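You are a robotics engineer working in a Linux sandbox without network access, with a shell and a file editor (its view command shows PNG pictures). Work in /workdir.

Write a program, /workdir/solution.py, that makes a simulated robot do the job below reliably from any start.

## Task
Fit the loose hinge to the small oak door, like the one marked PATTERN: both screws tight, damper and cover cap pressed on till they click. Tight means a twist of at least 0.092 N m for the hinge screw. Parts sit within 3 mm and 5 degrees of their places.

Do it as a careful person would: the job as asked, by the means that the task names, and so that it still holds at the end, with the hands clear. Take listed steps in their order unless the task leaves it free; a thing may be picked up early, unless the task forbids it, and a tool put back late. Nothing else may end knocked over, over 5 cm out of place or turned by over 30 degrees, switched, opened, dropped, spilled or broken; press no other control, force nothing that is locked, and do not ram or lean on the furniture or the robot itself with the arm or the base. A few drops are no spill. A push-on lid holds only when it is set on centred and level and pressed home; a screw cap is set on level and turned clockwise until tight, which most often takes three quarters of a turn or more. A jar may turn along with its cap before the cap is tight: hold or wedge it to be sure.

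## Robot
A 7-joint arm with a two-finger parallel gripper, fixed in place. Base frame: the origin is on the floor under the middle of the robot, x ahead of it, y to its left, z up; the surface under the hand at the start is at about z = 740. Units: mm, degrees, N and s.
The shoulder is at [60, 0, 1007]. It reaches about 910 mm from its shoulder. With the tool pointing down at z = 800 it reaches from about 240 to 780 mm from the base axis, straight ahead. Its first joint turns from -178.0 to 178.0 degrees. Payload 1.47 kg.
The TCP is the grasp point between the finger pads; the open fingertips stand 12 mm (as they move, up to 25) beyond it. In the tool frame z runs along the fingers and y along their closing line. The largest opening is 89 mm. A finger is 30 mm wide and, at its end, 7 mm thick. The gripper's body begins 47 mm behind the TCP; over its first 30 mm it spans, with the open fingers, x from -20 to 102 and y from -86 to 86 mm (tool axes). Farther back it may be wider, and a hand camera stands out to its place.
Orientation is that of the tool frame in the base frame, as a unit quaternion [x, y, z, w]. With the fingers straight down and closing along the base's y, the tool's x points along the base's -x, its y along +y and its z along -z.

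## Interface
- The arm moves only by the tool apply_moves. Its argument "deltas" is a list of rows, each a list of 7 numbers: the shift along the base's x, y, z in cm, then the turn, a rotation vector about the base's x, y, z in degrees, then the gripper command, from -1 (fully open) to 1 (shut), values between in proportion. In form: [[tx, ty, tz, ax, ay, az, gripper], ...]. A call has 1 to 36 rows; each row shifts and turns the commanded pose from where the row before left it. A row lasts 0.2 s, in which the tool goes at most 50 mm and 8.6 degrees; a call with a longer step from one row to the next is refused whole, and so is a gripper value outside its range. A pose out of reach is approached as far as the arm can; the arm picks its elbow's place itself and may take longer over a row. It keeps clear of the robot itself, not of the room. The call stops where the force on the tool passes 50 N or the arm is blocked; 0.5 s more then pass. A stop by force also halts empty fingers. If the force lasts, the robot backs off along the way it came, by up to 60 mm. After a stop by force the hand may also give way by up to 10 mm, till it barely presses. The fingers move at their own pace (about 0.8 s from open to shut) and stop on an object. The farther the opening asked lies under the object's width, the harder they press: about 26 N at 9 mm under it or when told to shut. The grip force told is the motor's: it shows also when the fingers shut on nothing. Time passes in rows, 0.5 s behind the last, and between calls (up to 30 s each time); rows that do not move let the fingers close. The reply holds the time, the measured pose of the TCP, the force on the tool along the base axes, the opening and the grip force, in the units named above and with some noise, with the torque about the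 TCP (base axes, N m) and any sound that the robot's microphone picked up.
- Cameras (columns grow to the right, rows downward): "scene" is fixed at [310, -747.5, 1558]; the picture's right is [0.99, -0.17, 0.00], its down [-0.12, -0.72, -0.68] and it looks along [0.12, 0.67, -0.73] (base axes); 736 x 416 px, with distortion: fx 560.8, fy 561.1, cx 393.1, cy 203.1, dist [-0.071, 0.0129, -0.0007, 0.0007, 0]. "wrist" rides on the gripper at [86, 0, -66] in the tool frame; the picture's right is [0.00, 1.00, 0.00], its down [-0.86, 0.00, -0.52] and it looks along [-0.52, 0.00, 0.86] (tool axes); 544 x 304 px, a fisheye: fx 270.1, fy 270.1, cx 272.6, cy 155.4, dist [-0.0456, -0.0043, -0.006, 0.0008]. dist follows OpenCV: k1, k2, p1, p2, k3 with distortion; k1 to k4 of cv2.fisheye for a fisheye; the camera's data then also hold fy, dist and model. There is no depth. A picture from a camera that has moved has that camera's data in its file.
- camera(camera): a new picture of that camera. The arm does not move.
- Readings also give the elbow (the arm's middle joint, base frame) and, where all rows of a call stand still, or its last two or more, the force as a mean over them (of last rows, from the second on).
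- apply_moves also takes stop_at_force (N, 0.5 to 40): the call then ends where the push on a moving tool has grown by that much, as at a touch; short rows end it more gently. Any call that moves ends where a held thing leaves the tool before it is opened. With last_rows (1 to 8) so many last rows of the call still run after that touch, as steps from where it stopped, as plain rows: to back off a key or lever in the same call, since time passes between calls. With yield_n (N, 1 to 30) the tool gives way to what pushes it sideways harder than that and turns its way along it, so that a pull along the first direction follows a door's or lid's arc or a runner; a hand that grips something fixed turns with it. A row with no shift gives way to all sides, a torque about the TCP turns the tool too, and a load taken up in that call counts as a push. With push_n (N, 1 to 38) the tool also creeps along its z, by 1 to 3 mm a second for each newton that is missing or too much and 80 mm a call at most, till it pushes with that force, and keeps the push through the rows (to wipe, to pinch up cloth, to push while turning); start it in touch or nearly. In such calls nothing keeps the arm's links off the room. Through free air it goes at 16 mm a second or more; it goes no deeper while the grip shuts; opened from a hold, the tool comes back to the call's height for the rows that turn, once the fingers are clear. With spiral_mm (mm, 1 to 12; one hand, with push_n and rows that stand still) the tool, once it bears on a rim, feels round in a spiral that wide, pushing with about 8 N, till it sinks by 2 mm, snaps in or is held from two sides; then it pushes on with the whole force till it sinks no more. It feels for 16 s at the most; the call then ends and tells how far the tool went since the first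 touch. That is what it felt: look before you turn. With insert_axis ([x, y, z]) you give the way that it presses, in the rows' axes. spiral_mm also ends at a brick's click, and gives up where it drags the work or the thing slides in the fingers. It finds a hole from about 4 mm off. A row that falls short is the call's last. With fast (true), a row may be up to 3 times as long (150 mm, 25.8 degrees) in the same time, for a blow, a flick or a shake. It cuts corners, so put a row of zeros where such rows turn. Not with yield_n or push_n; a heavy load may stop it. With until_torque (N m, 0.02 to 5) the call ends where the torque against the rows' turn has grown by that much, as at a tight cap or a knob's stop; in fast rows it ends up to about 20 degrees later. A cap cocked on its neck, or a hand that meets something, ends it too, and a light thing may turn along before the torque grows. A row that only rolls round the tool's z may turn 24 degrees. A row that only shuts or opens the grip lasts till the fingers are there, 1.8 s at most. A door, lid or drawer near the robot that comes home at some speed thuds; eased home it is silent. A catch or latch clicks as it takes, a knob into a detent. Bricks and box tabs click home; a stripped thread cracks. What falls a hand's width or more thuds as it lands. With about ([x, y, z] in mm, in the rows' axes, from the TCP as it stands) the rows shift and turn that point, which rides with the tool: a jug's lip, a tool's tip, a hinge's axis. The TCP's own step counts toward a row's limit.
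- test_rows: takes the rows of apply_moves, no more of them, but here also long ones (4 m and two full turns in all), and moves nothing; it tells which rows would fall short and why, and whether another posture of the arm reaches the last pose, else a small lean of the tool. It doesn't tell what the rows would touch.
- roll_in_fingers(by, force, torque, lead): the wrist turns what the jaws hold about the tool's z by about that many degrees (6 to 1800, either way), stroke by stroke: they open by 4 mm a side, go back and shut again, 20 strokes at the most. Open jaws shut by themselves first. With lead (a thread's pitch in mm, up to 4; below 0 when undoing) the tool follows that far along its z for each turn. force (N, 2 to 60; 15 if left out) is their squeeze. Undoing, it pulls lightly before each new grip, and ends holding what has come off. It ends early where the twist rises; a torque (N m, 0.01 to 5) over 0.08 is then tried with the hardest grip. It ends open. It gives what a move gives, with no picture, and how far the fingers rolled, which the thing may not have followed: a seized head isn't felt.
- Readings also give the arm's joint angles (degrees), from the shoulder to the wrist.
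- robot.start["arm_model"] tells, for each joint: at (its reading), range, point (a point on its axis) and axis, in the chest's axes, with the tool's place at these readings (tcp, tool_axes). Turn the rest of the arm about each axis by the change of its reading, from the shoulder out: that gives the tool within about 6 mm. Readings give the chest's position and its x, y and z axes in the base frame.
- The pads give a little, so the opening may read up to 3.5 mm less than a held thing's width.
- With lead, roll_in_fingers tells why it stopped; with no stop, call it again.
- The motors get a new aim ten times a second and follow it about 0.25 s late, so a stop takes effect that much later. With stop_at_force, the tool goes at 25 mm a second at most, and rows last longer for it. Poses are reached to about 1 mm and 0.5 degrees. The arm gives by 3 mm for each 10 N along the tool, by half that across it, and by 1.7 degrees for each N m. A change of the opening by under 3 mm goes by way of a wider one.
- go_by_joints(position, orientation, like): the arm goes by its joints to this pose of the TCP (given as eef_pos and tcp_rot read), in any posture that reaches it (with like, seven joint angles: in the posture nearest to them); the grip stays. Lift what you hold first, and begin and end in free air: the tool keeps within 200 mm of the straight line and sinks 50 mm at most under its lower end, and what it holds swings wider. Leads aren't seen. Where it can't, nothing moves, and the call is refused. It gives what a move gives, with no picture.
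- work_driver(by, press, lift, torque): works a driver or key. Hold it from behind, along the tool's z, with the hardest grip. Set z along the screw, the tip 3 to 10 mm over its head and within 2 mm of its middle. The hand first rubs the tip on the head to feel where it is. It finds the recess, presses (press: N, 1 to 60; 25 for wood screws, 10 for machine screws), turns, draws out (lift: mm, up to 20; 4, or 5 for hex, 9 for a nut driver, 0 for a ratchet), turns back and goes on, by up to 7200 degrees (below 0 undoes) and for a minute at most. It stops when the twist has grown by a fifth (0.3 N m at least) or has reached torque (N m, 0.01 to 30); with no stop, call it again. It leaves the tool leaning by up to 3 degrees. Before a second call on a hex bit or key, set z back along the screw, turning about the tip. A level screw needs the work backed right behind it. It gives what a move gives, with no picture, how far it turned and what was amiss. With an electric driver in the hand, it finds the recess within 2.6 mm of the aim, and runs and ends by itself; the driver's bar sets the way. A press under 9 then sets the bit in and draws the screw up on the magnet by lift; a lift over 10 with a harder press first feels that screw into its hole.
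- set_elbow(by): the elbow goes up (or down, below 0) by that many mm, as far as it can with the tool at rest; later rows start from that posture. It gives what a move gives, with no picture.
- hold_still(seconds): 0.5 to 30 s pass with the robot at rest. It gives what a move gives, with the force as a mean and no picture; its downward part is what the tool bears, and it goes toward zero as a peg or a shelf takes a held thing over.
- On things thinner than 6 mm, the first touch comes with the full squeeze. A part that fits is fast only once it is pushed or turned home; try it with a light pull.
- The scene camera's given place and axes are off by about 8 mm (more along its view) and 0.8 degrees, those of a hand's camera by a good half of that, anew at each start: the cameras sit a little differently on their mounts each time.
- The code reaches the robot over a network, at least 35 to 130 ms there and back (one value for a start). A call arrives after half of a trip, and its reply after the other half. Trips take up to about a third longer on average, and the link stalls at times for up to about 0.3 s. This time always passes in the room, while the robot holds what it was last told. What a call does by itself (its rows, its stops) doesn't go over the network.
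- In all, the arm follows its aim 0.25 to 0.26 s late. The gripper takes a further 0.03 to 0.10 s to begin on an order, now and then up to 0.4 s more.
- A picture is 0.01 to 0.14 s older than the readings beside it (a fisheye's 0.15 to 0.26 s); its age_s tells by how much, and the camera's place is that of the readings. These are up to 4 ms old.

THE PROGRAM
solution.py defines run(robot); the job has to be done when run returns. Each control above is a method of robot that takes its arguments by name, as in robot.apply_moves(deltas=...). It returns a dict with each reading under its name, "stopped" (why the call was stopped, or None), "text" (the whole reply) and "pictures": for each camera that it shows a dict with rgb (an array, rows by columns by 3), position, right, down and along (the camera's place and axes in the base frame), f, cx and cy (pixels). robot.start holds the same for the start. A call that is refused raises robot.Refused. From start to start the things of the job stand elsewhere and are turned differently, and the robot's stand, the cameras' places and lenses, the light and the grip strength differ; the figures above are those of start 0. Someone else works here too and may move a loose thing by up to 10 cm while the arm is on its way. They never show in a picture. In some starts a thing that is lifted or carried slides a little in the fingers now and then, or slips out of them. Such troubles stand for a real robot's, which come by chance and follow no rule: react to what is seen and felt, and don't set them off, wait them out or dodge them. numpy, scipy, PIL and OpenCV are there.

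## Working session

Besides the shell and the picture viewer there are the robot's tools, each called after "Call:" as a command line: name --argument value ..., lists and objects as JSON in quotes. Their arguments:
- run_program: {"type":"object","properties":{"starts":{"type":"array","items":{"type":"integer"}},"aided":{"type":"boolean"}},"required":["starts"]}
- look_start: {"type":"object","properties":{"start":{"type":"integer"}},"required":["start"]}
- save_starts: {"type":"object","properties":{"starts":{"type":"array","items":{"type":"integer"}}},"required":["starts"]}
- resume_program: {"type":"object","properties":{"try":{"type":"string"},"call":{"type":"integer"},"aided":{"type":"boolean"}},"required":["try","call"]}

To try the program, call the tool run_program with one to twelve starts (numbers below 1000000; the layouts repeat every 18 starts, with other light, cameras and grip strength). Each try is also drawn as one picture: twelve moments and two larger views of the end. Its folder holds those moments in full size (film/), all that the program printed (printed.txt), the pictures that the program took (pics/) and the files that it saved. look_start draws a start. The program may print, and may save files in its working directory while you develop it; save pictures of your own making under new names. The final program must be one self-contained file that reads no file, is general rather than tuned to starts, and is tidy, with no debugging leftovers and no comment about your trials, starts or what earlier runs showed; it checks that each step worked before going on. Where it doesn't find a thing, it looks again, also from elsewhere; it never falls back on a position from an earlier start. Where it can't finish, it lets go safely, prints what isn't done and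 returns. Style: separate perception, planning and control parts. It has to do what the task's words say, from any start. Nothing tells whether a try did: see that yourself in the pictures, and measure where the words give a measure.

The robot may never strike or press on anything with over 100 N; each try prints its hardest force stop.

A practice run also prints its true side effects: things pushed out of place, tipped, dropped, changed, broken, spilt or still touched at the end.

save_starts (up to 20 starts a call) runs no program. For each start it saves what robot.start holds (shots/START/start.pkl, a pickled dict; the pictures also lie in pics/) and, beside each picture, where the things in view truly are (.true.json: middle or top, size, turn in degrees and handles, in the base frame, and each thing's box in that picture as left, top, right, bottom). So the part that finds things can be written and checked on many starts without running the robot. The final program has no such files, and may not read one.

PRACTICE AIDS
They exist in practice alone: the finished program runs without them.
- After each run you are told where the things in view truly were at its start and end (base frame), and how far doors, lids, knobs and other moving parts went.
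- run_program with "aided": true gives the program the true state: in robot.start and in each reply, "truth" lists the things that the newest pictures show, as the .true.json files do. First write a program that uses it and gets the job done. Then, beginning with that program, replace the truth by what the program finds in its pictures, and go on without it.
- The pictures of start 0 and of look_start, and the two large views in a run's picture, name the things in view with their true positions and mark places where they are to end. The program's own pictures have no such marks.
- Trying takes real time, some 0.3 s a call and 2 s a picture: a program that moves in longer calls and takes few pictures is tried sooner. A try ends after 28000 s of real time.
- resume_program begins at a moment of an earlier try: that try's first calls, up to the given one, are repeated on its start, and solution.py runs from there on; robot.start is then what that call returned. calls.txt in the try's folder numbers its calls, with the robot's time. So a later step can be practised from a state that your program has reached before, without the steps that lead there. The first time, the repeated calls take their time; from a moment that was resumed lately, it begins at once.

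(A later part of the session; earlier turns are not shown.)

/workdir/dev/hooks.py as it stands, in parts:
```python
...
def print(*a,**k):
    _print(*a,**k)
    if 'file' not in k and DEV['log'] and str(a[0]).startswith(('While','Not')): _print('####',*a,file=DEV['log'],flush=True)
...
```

```bash
cd /workdir && ls; cmp solution.py solution_081.py && echo same; cat src/*.py > /tmp/cand.py; diff /tmp/cand.py solution.py
```

```text
Th.npy
__pycache__
a.txt
b.txt
dev
hin.pkl
hm.npz
mont.py
ov.py
pics
pl.py
runs
shots
solution.py
solution_034.py
solution_060.py
solution_068.py
solution_076.py
solution_081.py
src
src_old1
src_old10
src_old2
src_old3
src_old4
src_old5
src_old6
src_old7
src_old8
src_old9
start0
t.py
t2.py
t3.py
t4.py
t5.py
t6.py
t7.py
same
1058,1061c1058,1061
< BACK_GRIPS = in_rest(UPSIDE_DOWN, pinches(18, [(x, z, 2 * z - x / 2) for x in (-45, -55, -65, -75) for z in (-19, -16, -13)],
<                                           (0, 180), PITCHES, (16, 8)))
< # Taken at the very end of its arm with the hand nearly level, an overturned hinge can be swung over onto its cup.
< RIGHTING_GRIPS = in_rest(UPSIDE_DOWN, pinches(18, [(-76, -19, 0), (-76, -16, 6)], (0,), (60,), (16, 8)))
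---
> # Taken from the end of its arm with the hand nearly level, an overturned hinge can be swung over onto its cup.
> BACK_SPOTS = [(x, z, abs(x + 65) / 2 + 2 * z) for x in (-45, -55, -65, -75) for z in (-19, -16, -13)]
> RIGHTING_GRIPS = in_rest(UPSIDE_DOWN, pinches(18, BACK_SPOTS, (0,), (60,), (16, 8)))
> BACK_GRIPS = in_rest(UPSIDE_DOWN, pinches(18, BACK_SPOTS, (0, 180), PITCHES, (16, 8)))
```

```bash
cd /workdir && cat src/*.py > solution.py && cp solution.py solution_082.py && python3 -c "import solution; print('ok')"
```

```text
ok
```

Call:
run_program --starts '[203,204,205,206,207,208,209,210,211,212]'

```text
start 203: the program ran to its end; ended at 1154 s after 683 calls; force stops 0; side effects: none; picture: runs/082_start203/film.png
truly, at the start (base frame, mm): loose cup hinge middle [382.0, 490.0, 754.0], turned 46.0 degrees; hinge screw middle [693.0, 41.0, 748.0], turned 160.0 degrees; hinge screw middle [696.0, 85.0, 748.0], turned -101.0 degrees; clip-on damper middle [531.0, 180.0, 750.0], turned 17.0 degrees; hinge cover cap middle [428.0, 266.0, 746.0], turned -159.0 degrees
truly, at the end (base frame, mm): loose cup hinge middle [596.0, 278.0, 776.0], turned -45.0 degrees; clip-on damper middle [606.0, 288.0, 795.0], turned -45.0 degrees; hinge cover cap middle [573.0, 254.0, 791.0], turned 135.0 degrees
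While trying to set the second screw: it slipped out of the fingers.
The hinge is fitted.

start 204: the program ran to its end; ended at 793 s after 411 calls; force stops 0; side effects: none; picture: runs/082_start204/film.png
truly, at the start (base frame, mm): loose cup hinge middle [364.0, 334.0, 751.0], turned -46.0 degrees; hinge screw middle [406.0, 136.0, 748.0], turned 110.0 degrees; clip-on damper middle [475.0, 643.0, 750.0], turned -69.0 degrees; hinge cover cap middle [311.0, 441.0, 746.0], turned 155.0 degrees; orange cross screwdriver middle [589.0, 145.0, 833.0], turned 0.0 degrees; yellow plug middle [562.0, 59.0, 746.0], turned -176.0 degrees; red plug middle [563.0, 0.0, 746.0], turned -135.0 degrees; red link lead middle [505.0, -112.0, 743.0]
truly, at the end (base frame, mm): loose cup hinge middle [518.0, 275.0, 776.0], turned -90.0 degrees; hinge screw middle [560.0, 299.0, 768.0], turned 90.0 degrees; hinge screw middle [561.0, 251.0, 768.0], turned -98.0 degrees; clip-on damper middle [532.0, 275.0, 795.0], turned -89.0 degrees; hinge cover cap middle [485.0, 274.0, 791.0], turned -89.0 degrees; orange cross screwdriver middle [589.0, 146.0, 833.0], turned 0.0 degrees; yellow plug middle [562.0, 59.0, 746.0], turned -176.0 degrees; red plug middle [563.0, 0.0, 746.0], turned -135.0 degrees; red link lead middle [505.0, -112.0, 743.0]
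The hinge is fitted.

start 205: the program ran to its end; ended at 845 s after 412 calls; force stops 0; side effects: none; picture: runs/082_start205/film.png
truly, at the start (base frame, mm): loose cup hinge middle [761.0, 188.0, 751.0], turned 45.0 degrees; hinge screw middle [431.0, -199.0, 748.0], turned 139.0 degrees; hinge screw middle [695.0, -244.0, 748.0], turned -177.0 degrees; clip-on damper middle [449.0, -65.0, 750.0], turned -143.0 degrees; hinge cover cap middle [524.0, 159.0, 746.0], turned -131.0 degrees
truly, at the end (base frame, mm): loose cup hinge middle [518.0, -125.0, 776.0], turned -90.0 degrees; hinge screw middle [560.0, -149.0, 768.0], turned 116.0 degrees; clip-on damper middle [532.0, -125.0, 795.0], turned -90.0 degrees; hinge cover cap middle [485.0, -125.0, 791.0], turned -90.0 degrees
The hinge is fitted.

start 206: the program ran to its end; ended at 960 s after 473 calls; force stops 0; side effects: none; picture: runs/082_start206/film.png
truly, at the start (base frame, mm): loose cup hinge middle [48.0, 646.0, 761.0], turned 170.0 degrees; hinge screw middle [281.0, 437.0, 748.0], turned 180.0 degrees; hinge screw middle [582.0, 426.0, 748.0], turned -157.0 degrees; clip-on damper middle [210.0, 484.0, 750.0], turned 27.0 degrees; hinge cover cap middle [110.0, 496.0, 746.0], turned 173.0 degrees; orange cross screwdriver middle [505.0, 639.0, 833.0], turned 90.0 degrees; yellow plug middle [591.0, 612.0, 746.0], turned -86.0 degrees
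truly, at the end (base frame, mm): loose cup hinge middle [374.0, 568.0, 776.0], turned -1.0 degrees; hinge screw middle [351.0, 610.0, 768.0], turned -161.0 degrees; hinge screw middle [399.0, 610.0, 768.0], turned 139.0 degrees; clip-on damper middle [375.0, 582.0, 795.0], turned -1.0 degrees; hinge cover cap middle [374.0, 535.0, 791.0], turned 179.0 degrees; orange cross screwdriver middle [505.0, 639.0, 833.0], turned 90.0 degrees; yellow plug middle [591.0, 612.0, 746.0], turned -86.0 degrees
While trying to press the cover cap on: it slipped out of the fingers.
The hinge is fitted.

start 207: the program ran to its end; ended at 812 s after 436 calls; force stops 0; side effects: none; picture: runs/082_start207/film.png
truly, at the start (base frame, mm): loose cup hinge middle [469.0, -124.0, 751.0], turned -23.0 degrees; hinge screw middle [492.0, -454.0, 748.0], turned -72.0 degrees; hinge screw middle [440.0, -196.0, 748.0], turned 167.0 degrees; clip-on damper middle [456.0, 48.0, 750.0], turned 107.0 degrees; hinge cover cap middle [552.0, 89.0, 746.0], turned 24.0 degrees; orange cross screwdriver middle [639.0, -405.0, 833.0], turned 0.0 degrees
truly, at the end (base frame, mm): loose cup hinge middle [568.0, -275.0, 776.0], turned -90.0 degrees; hinge screw middle [611.0, -299.0, 768.0], turned -99.0 degrees; hinge screw middle [611.0, -251.0, 768.0], turned -169.0 degrees; clip-on damper middle [582.0, -275.0, 795.0], turned -90.0 degrees; hinge cover cap middle [535.0, -276.0, 791.0], turned 90.0 degrees; orange cross screwdriver middle [640.0, -405.0, 833.0], turned 0.0 degrees
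The hinge is fitted.

start 208: the program ran to its end; ended at 815 s after 413 calls; force stops 0; side effects: none; picture: runs/082_start208/film.png
truly, at the start (base frame, mm): loose cup hinge middle [352.0, -51.0, 751.0], turned -33.0 degrees; hinge screw middle [395.0, -155.0, 748.0], turned -116.0 degrees; hinge screw middle [637.0, -317.0, 748.0], turned -38.0 degrees; clip-on damper middle [417.0, 163.0, 750.0], turned -32.0 degrees; hinge cover cap middle [486.0, 184.0, 746.0], turned -177.0 degrees; orange cross screwdriver middle [589.0, -305.0, 833.0], turned 0.0 degrees
truly, at the end (base frame, mm): loose cup hinge middle [518.0, -175.0, 776.0], turned -90.0 degrees; hinge screw middle [561.0, -199.0, 768.0], turned -80.0 degrees; clip-on damper middle [531.0, -175.0, 795.0], turned -90.0 degrees; hinge cover cap middle [484.0, -175.0, 791.0], turned -90.0 degrees; orange cross screwdriver middle [590.0, -306.0, 833.0], turned 0.0 degrees
The hinge is fitted.

start 209: the program ran to its end; ended at 859 s after 451 calls; force stops 0; side effects: none; picture: runs/082_start209/film.png
truly, at the start (base frame, mm): loose cup hinge middle [641.0, 53.0, 762.0], turned 30.0 degrees; hinge screw middle [561.0, -466.0, 748.0], turned 83.0 degrees; hinge screw middle [451.0, -465.0, 748.0], turned 40.0 degrees; clip-on damper middle [394.0, -200.0, 750.0], turned 167.0 degrees; hinge cover cap middle [401.0, -108.0, 746.0], turned -116.0 degrees; orange cross screwdriver middle [639.0, -405.0, 833.0], turned 0.0 degrees
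truly, at the end (base frame, mm): loose cup hinge middle [568.0, -275.0, 776.0], turned -91.0 degrees; hinge screw middle [610.0, -299.0, 768.0], turned 46.0 degrees; hinge screw middle [611.0, -251.0, 768.0], turned -148.0 degrees; clip-on damper middle [582.0, -275.0, 795.0], turned -91.0 degrees; hinge cover cap middle [535.0, -274.0, 791.0], turned -91.0 degrees; orange cross screwdriver middle [641.0, -405.0, 833.0], turned 0.0 degrees
While trying to set the first screw: the screw is no longer where it was.
The hinge is fitted.

start 210: the program ran to its end; ended at 1088 s after 539 calls; force stops 0; side effects: none; picture: runs/082_start210/film.png
truly, at the start (base frame, mm): loose cup hinge middle [623.0, 222.0, 753.0], turned 28.0 degrees; hinge screw middle [397.0, -189.0, 748.0], turned 120.0 degrees; hinge screw middle [622.0, -306.0, 748.0], turned -173.0 degrees; clip-on damper middle [432.0, 8.0, 750.0], turned 148.0 degrees; hinge cover cap middle [756.0, 160.0, 746.0], turned 14.0 degrees; orange cross screwdriver middle [589.0, -255.0, 833.0], turned 0.0 degrees; yellow plug middle [562.0, -341.0, 746.0], turned -176.0 degrees
truly, at the end (base frame, mm): loose cup hinge middle [518.0, -124.0, 776.0], turned -91.0 degrees; hinge screw middle [561.0, -149.0, 768.0], turned -112.0 degrees; clip-on damper middle [532.0, -124.0, 795.0], turned -91.0 degrees; hinge cover cap middle [485.0, -123.0, 791.0], turned -91.0 degrees; orange cross screwdriver middle [590.0, -254.0, 833.0], turned 0.0 degrees; yellow plug middle [562.0, -341.0, 746.0], turned -176.0 degrees
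The hinge is fitted.

start 211: the program ran to its end; ended at 773 s after 383 calls; force stops 0; side effects: none; picture: runs/082_start211/film.png
truly, at the start (base frame, mm): loose cup hinge middle [631.0, 17.0, 755.0], turned -38.0 degrees; hinge screw middle [454.0, -476.0, 748.0], turned -156.0 degrees; hinge screw middle [481.0, -176.0, 748.0], turned 174.0 degrees; clip-on damper middle [529.0, -11.0, 750.0], turned 73.0 degrees; hinge cover cap middle [417.0, -149.0, 746.0], turned -116.0 degrees
truly, at the end (base frame, mm): loose cup hinge middle [568.0, -326.0, 776.0], turned -90.0 degrees; hinge screw middle [611.0, -349.0, 768.0], turned 167.0 degrees; hinge screw middle [611.0, -301.0, 768.0], turned 164.0 degrees; clip-on damper middle [582.0, -325.0, 795.0], turned -89.0 degrees; hinge cover cap middle [535.0, -326.0, 791.0], turned 90.0 degrees
The hinge is fitted.

start 212: the program ran to its end; ended at 922 s after 475 calls; force stops 0; side effects: none; picture: runs/082_start212/film.png
truly, at the start (base frame, mm): loose cup hinge middle [546.0, -471.0, 755.0], turned 169.0 degrees; hinge screw middle [18.0, -559.0, 748.0], turned 167.0 degrees; clip-on damper middle [270.0, -419.0, 750.0], turned 9.0 degrees; hinge cover cap middle [200.0, -356.0, 746.0], turned -88.0 degrees; orange cross screwdriver middle [166.0, -738.0, 833.0], turned -45.0 degrees
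truly, at the end (base frame, mm): loose cup hinge middle [207.0, -597.0, 776.0], turned -135.0 degrees; hinge screw middle [221.0, -643.0, 768.0], turned -145.0 degrees; hinge screw middle [254.0, -609.0, 768.0], turned -156.0 degrees; clip-on damper middle [217.0, -606.0, 795.0], turned -135.0 degrees; hinge cover cap middle [183.0, -573.0, 791.0], turned 45.0 degrees; orange cross screwdriver middle [167.0, -740.0, 833.0], turned -44.0 degrees
While trying to set the second screw: the screw is no longer where it was.
The hinge is fitted.
```

```bash
cd /workdir; cat /tmp/q5.py; python3 /tmp/q5.py 082; for d in runs/082_start*; do echo "== $d"; cat $d/printed.txt; done; ls runs/082_start203 runs/082_start203/film; grep -n work_driver runs/082_start203/calls.txt | cut -c1-300
```

```text
exec(open('/workdir/dev/lab.py').read())
import json
from PIL import Image
ims=[]
for run in sorted(glob.glob('runs/'+sys.argv[1]+'_*')):
    fs=sorted(glob.glob(run+'/pics/*_wrist.png'),key=lambda f:int(f.split('/')[-1].split('_')[0]))
    for f in fs[-2:]:
        im=np.array(Image.open(f).convert('RGB'))[:,100:444]
        ims.append(label(np.ascontiguousarray((255*(im/255.)**.8).astype(np.uint8)),run[-3:]))
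sheet(ims,6)
== runs/082_start203
While trying to set the second screw: it slipped out of the fingers.
The hinge is fitted.
== runs/082_start204
The hinge is fitted.
== runs/082_start205
The hinge is fitted.
== runs/082_start206
While trying to press the cover cap on: it slipped out of the fingers.
The hinge is fitted.
== runs/082_start207
The hinge is fitted.
== runs/082_start208
The hinge is fitted.
== runs/082_start209
While trying to set the first screw: the screw is no longer where it was.
The hinge is fitted.
== runs/082_start210
The hinge is fitted.
== runs/082_start211
The hinge is fitted.
== runs/082_start212
While trying to set the second screw: the screw is no longer where it was.
The hinge is fitted.
runs/082_start203:
calls.txt
film
film.png
pics
printed.txt
solution.py

runs/082_start203/film:
00_0s.png
01_29s.png
02_89s.png
03_129s.png
04_184s.png
05_266s.png
06_418s.png
07_573s.png
08_750s.png
09_878s.png
10_1031s.png
11_1154s.png
```

View /workdir/pics/m.png

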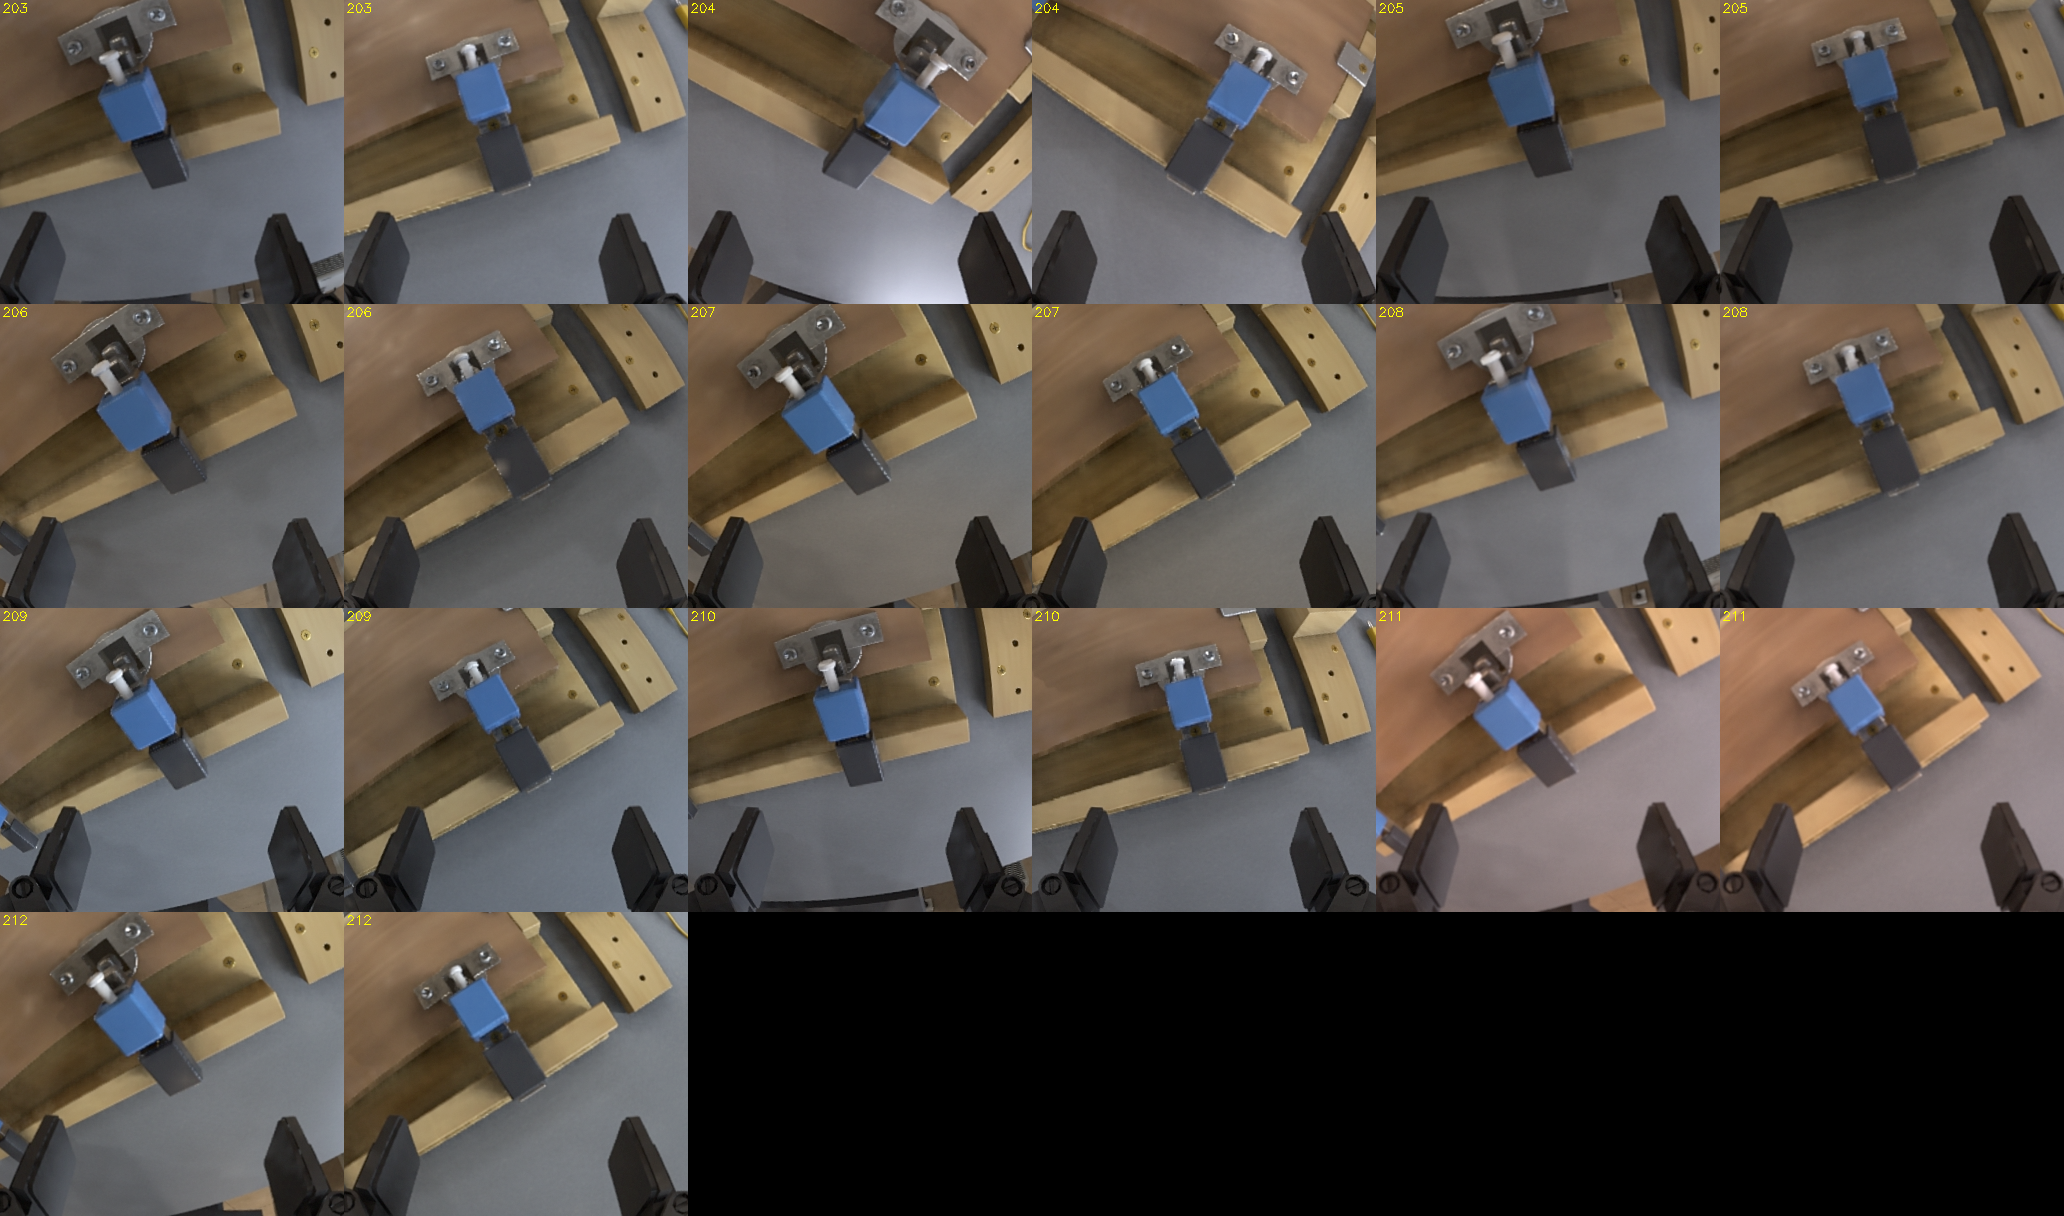

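View /workdir/runs/082_start203/film.png

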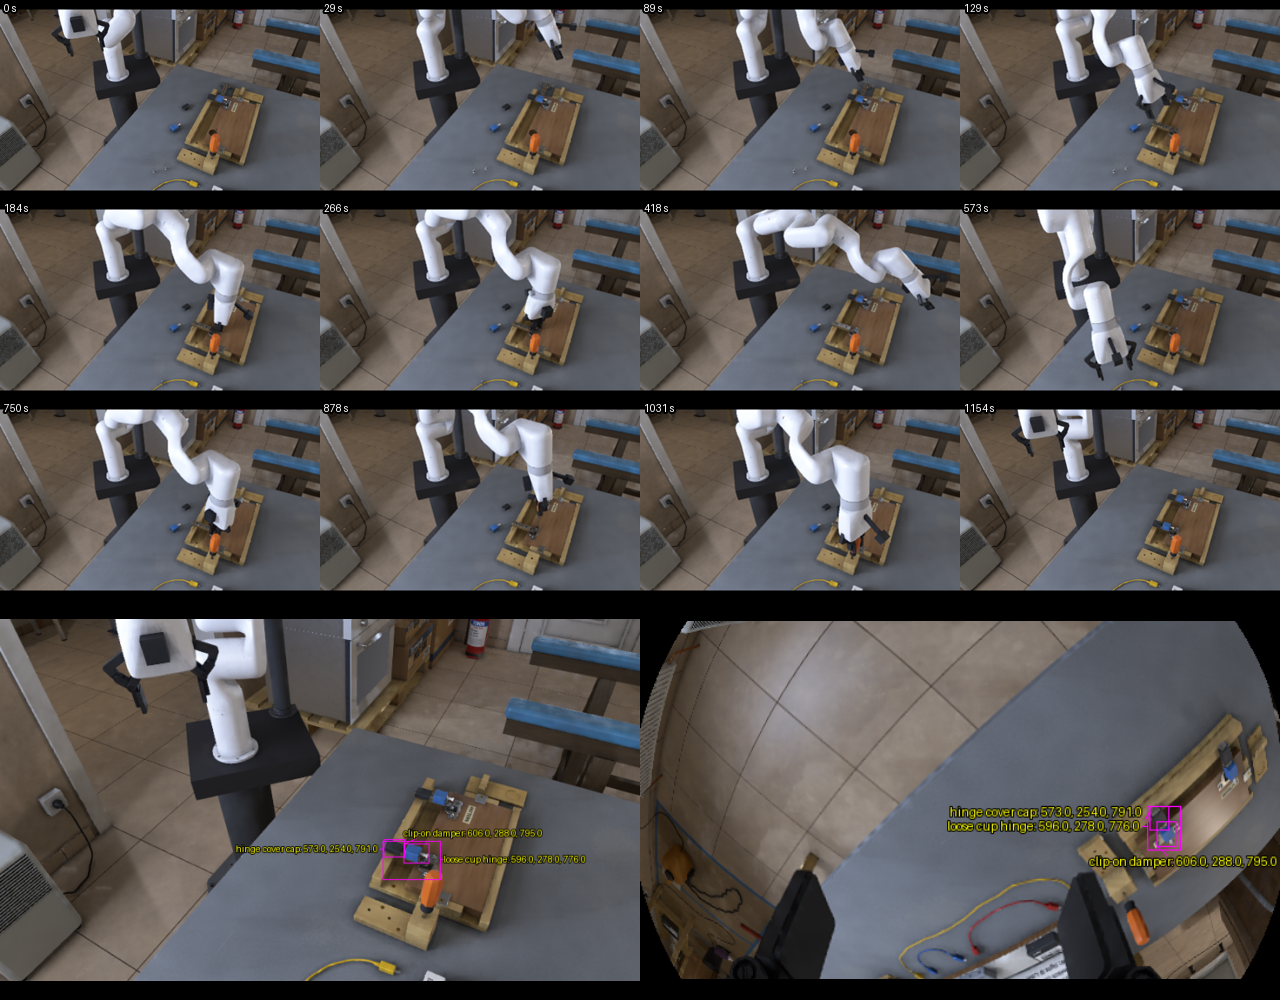

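```bash
cd /workdir && cmp solution.py runs/082_start212/solution.py && echo "identical to the tested file"; grep -nE "open\(|np\.load|pickle|imwrite|\.save\(|truth" solution.py; grep -n "print(" solution.py; grep -nE "TIGHT|0\.25" solution.py | head -20
```

```text
identical to the tested file
385:    def open(self):
2013:            print(f"While trying to {name}: {trouble}.")
2021:        print("Not done: the whole job.")
2025:    print(f"Not done: {', '.join(name for name, _ in undone)}." if undone else "The hinge is fitted.")
509:        tints += np.clip(tint - blur(tint, 12) * (shown / (blur(shown, 12) + 1e-3))[..., None], -0.25, 0.25)
554:    return blur(np.clip((-colours[..., 1] - colours[..., 2] - 0.2) / 0.25, 0, 1), 6 * scale)
572:    return np.clip((0.25 - norm(colours[..., 1:])) / 0.1, 0, 1)
857:                if heights.min() < 6 and np.mean(heights < -2) < 0.25:
1752:TIGHT = 0.25                        # N m, with a good margin over what the hinge screw needs
1937:                if not self.arm.move(*helix(place, turns, worker.hold, 3 - height), swing=3.8, until_torque=TIGHT):
```

View /workdir/runs/082_start210/film.png

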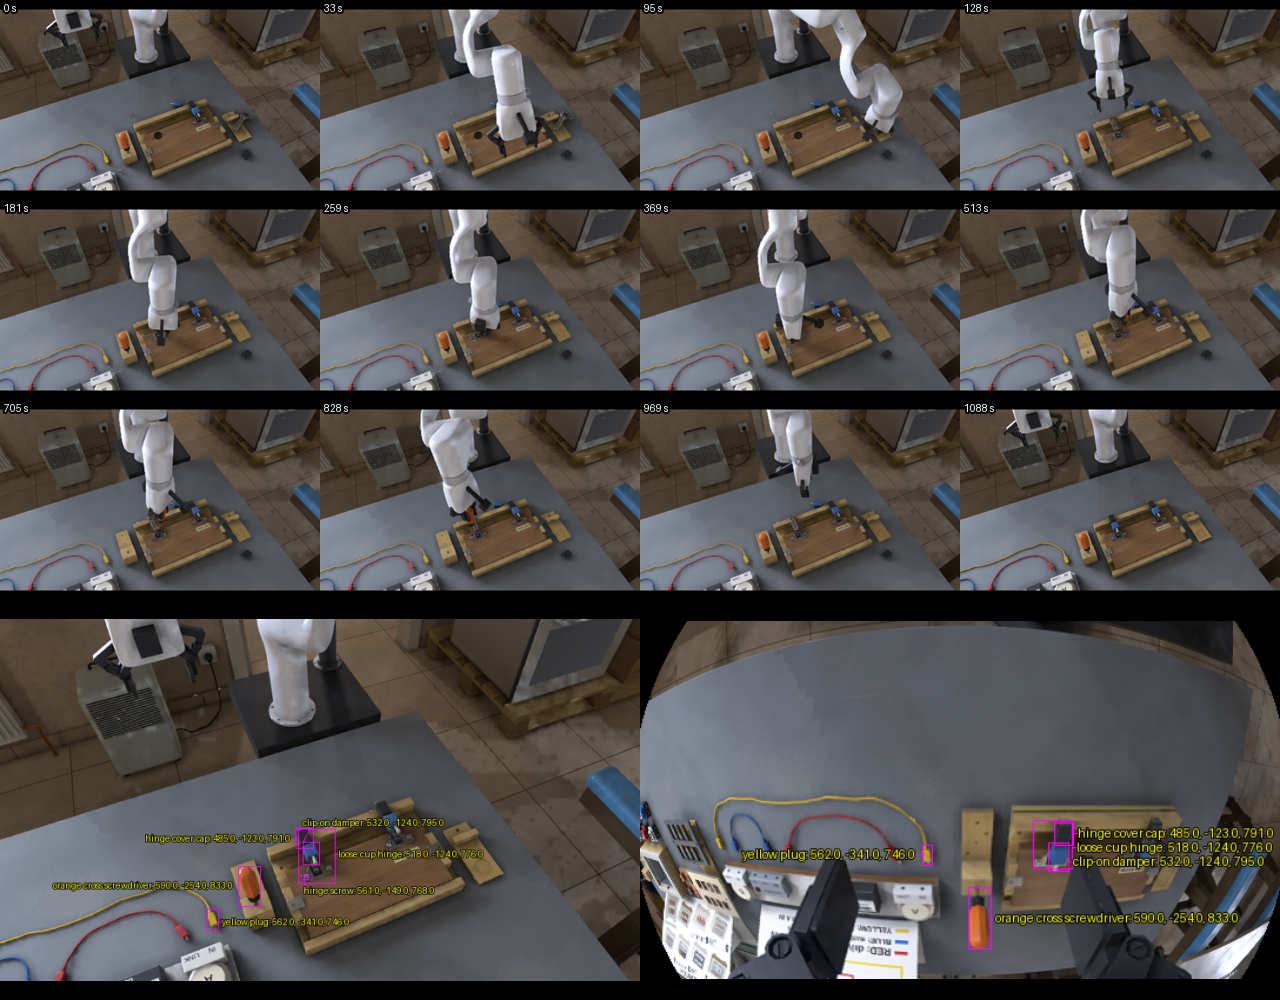

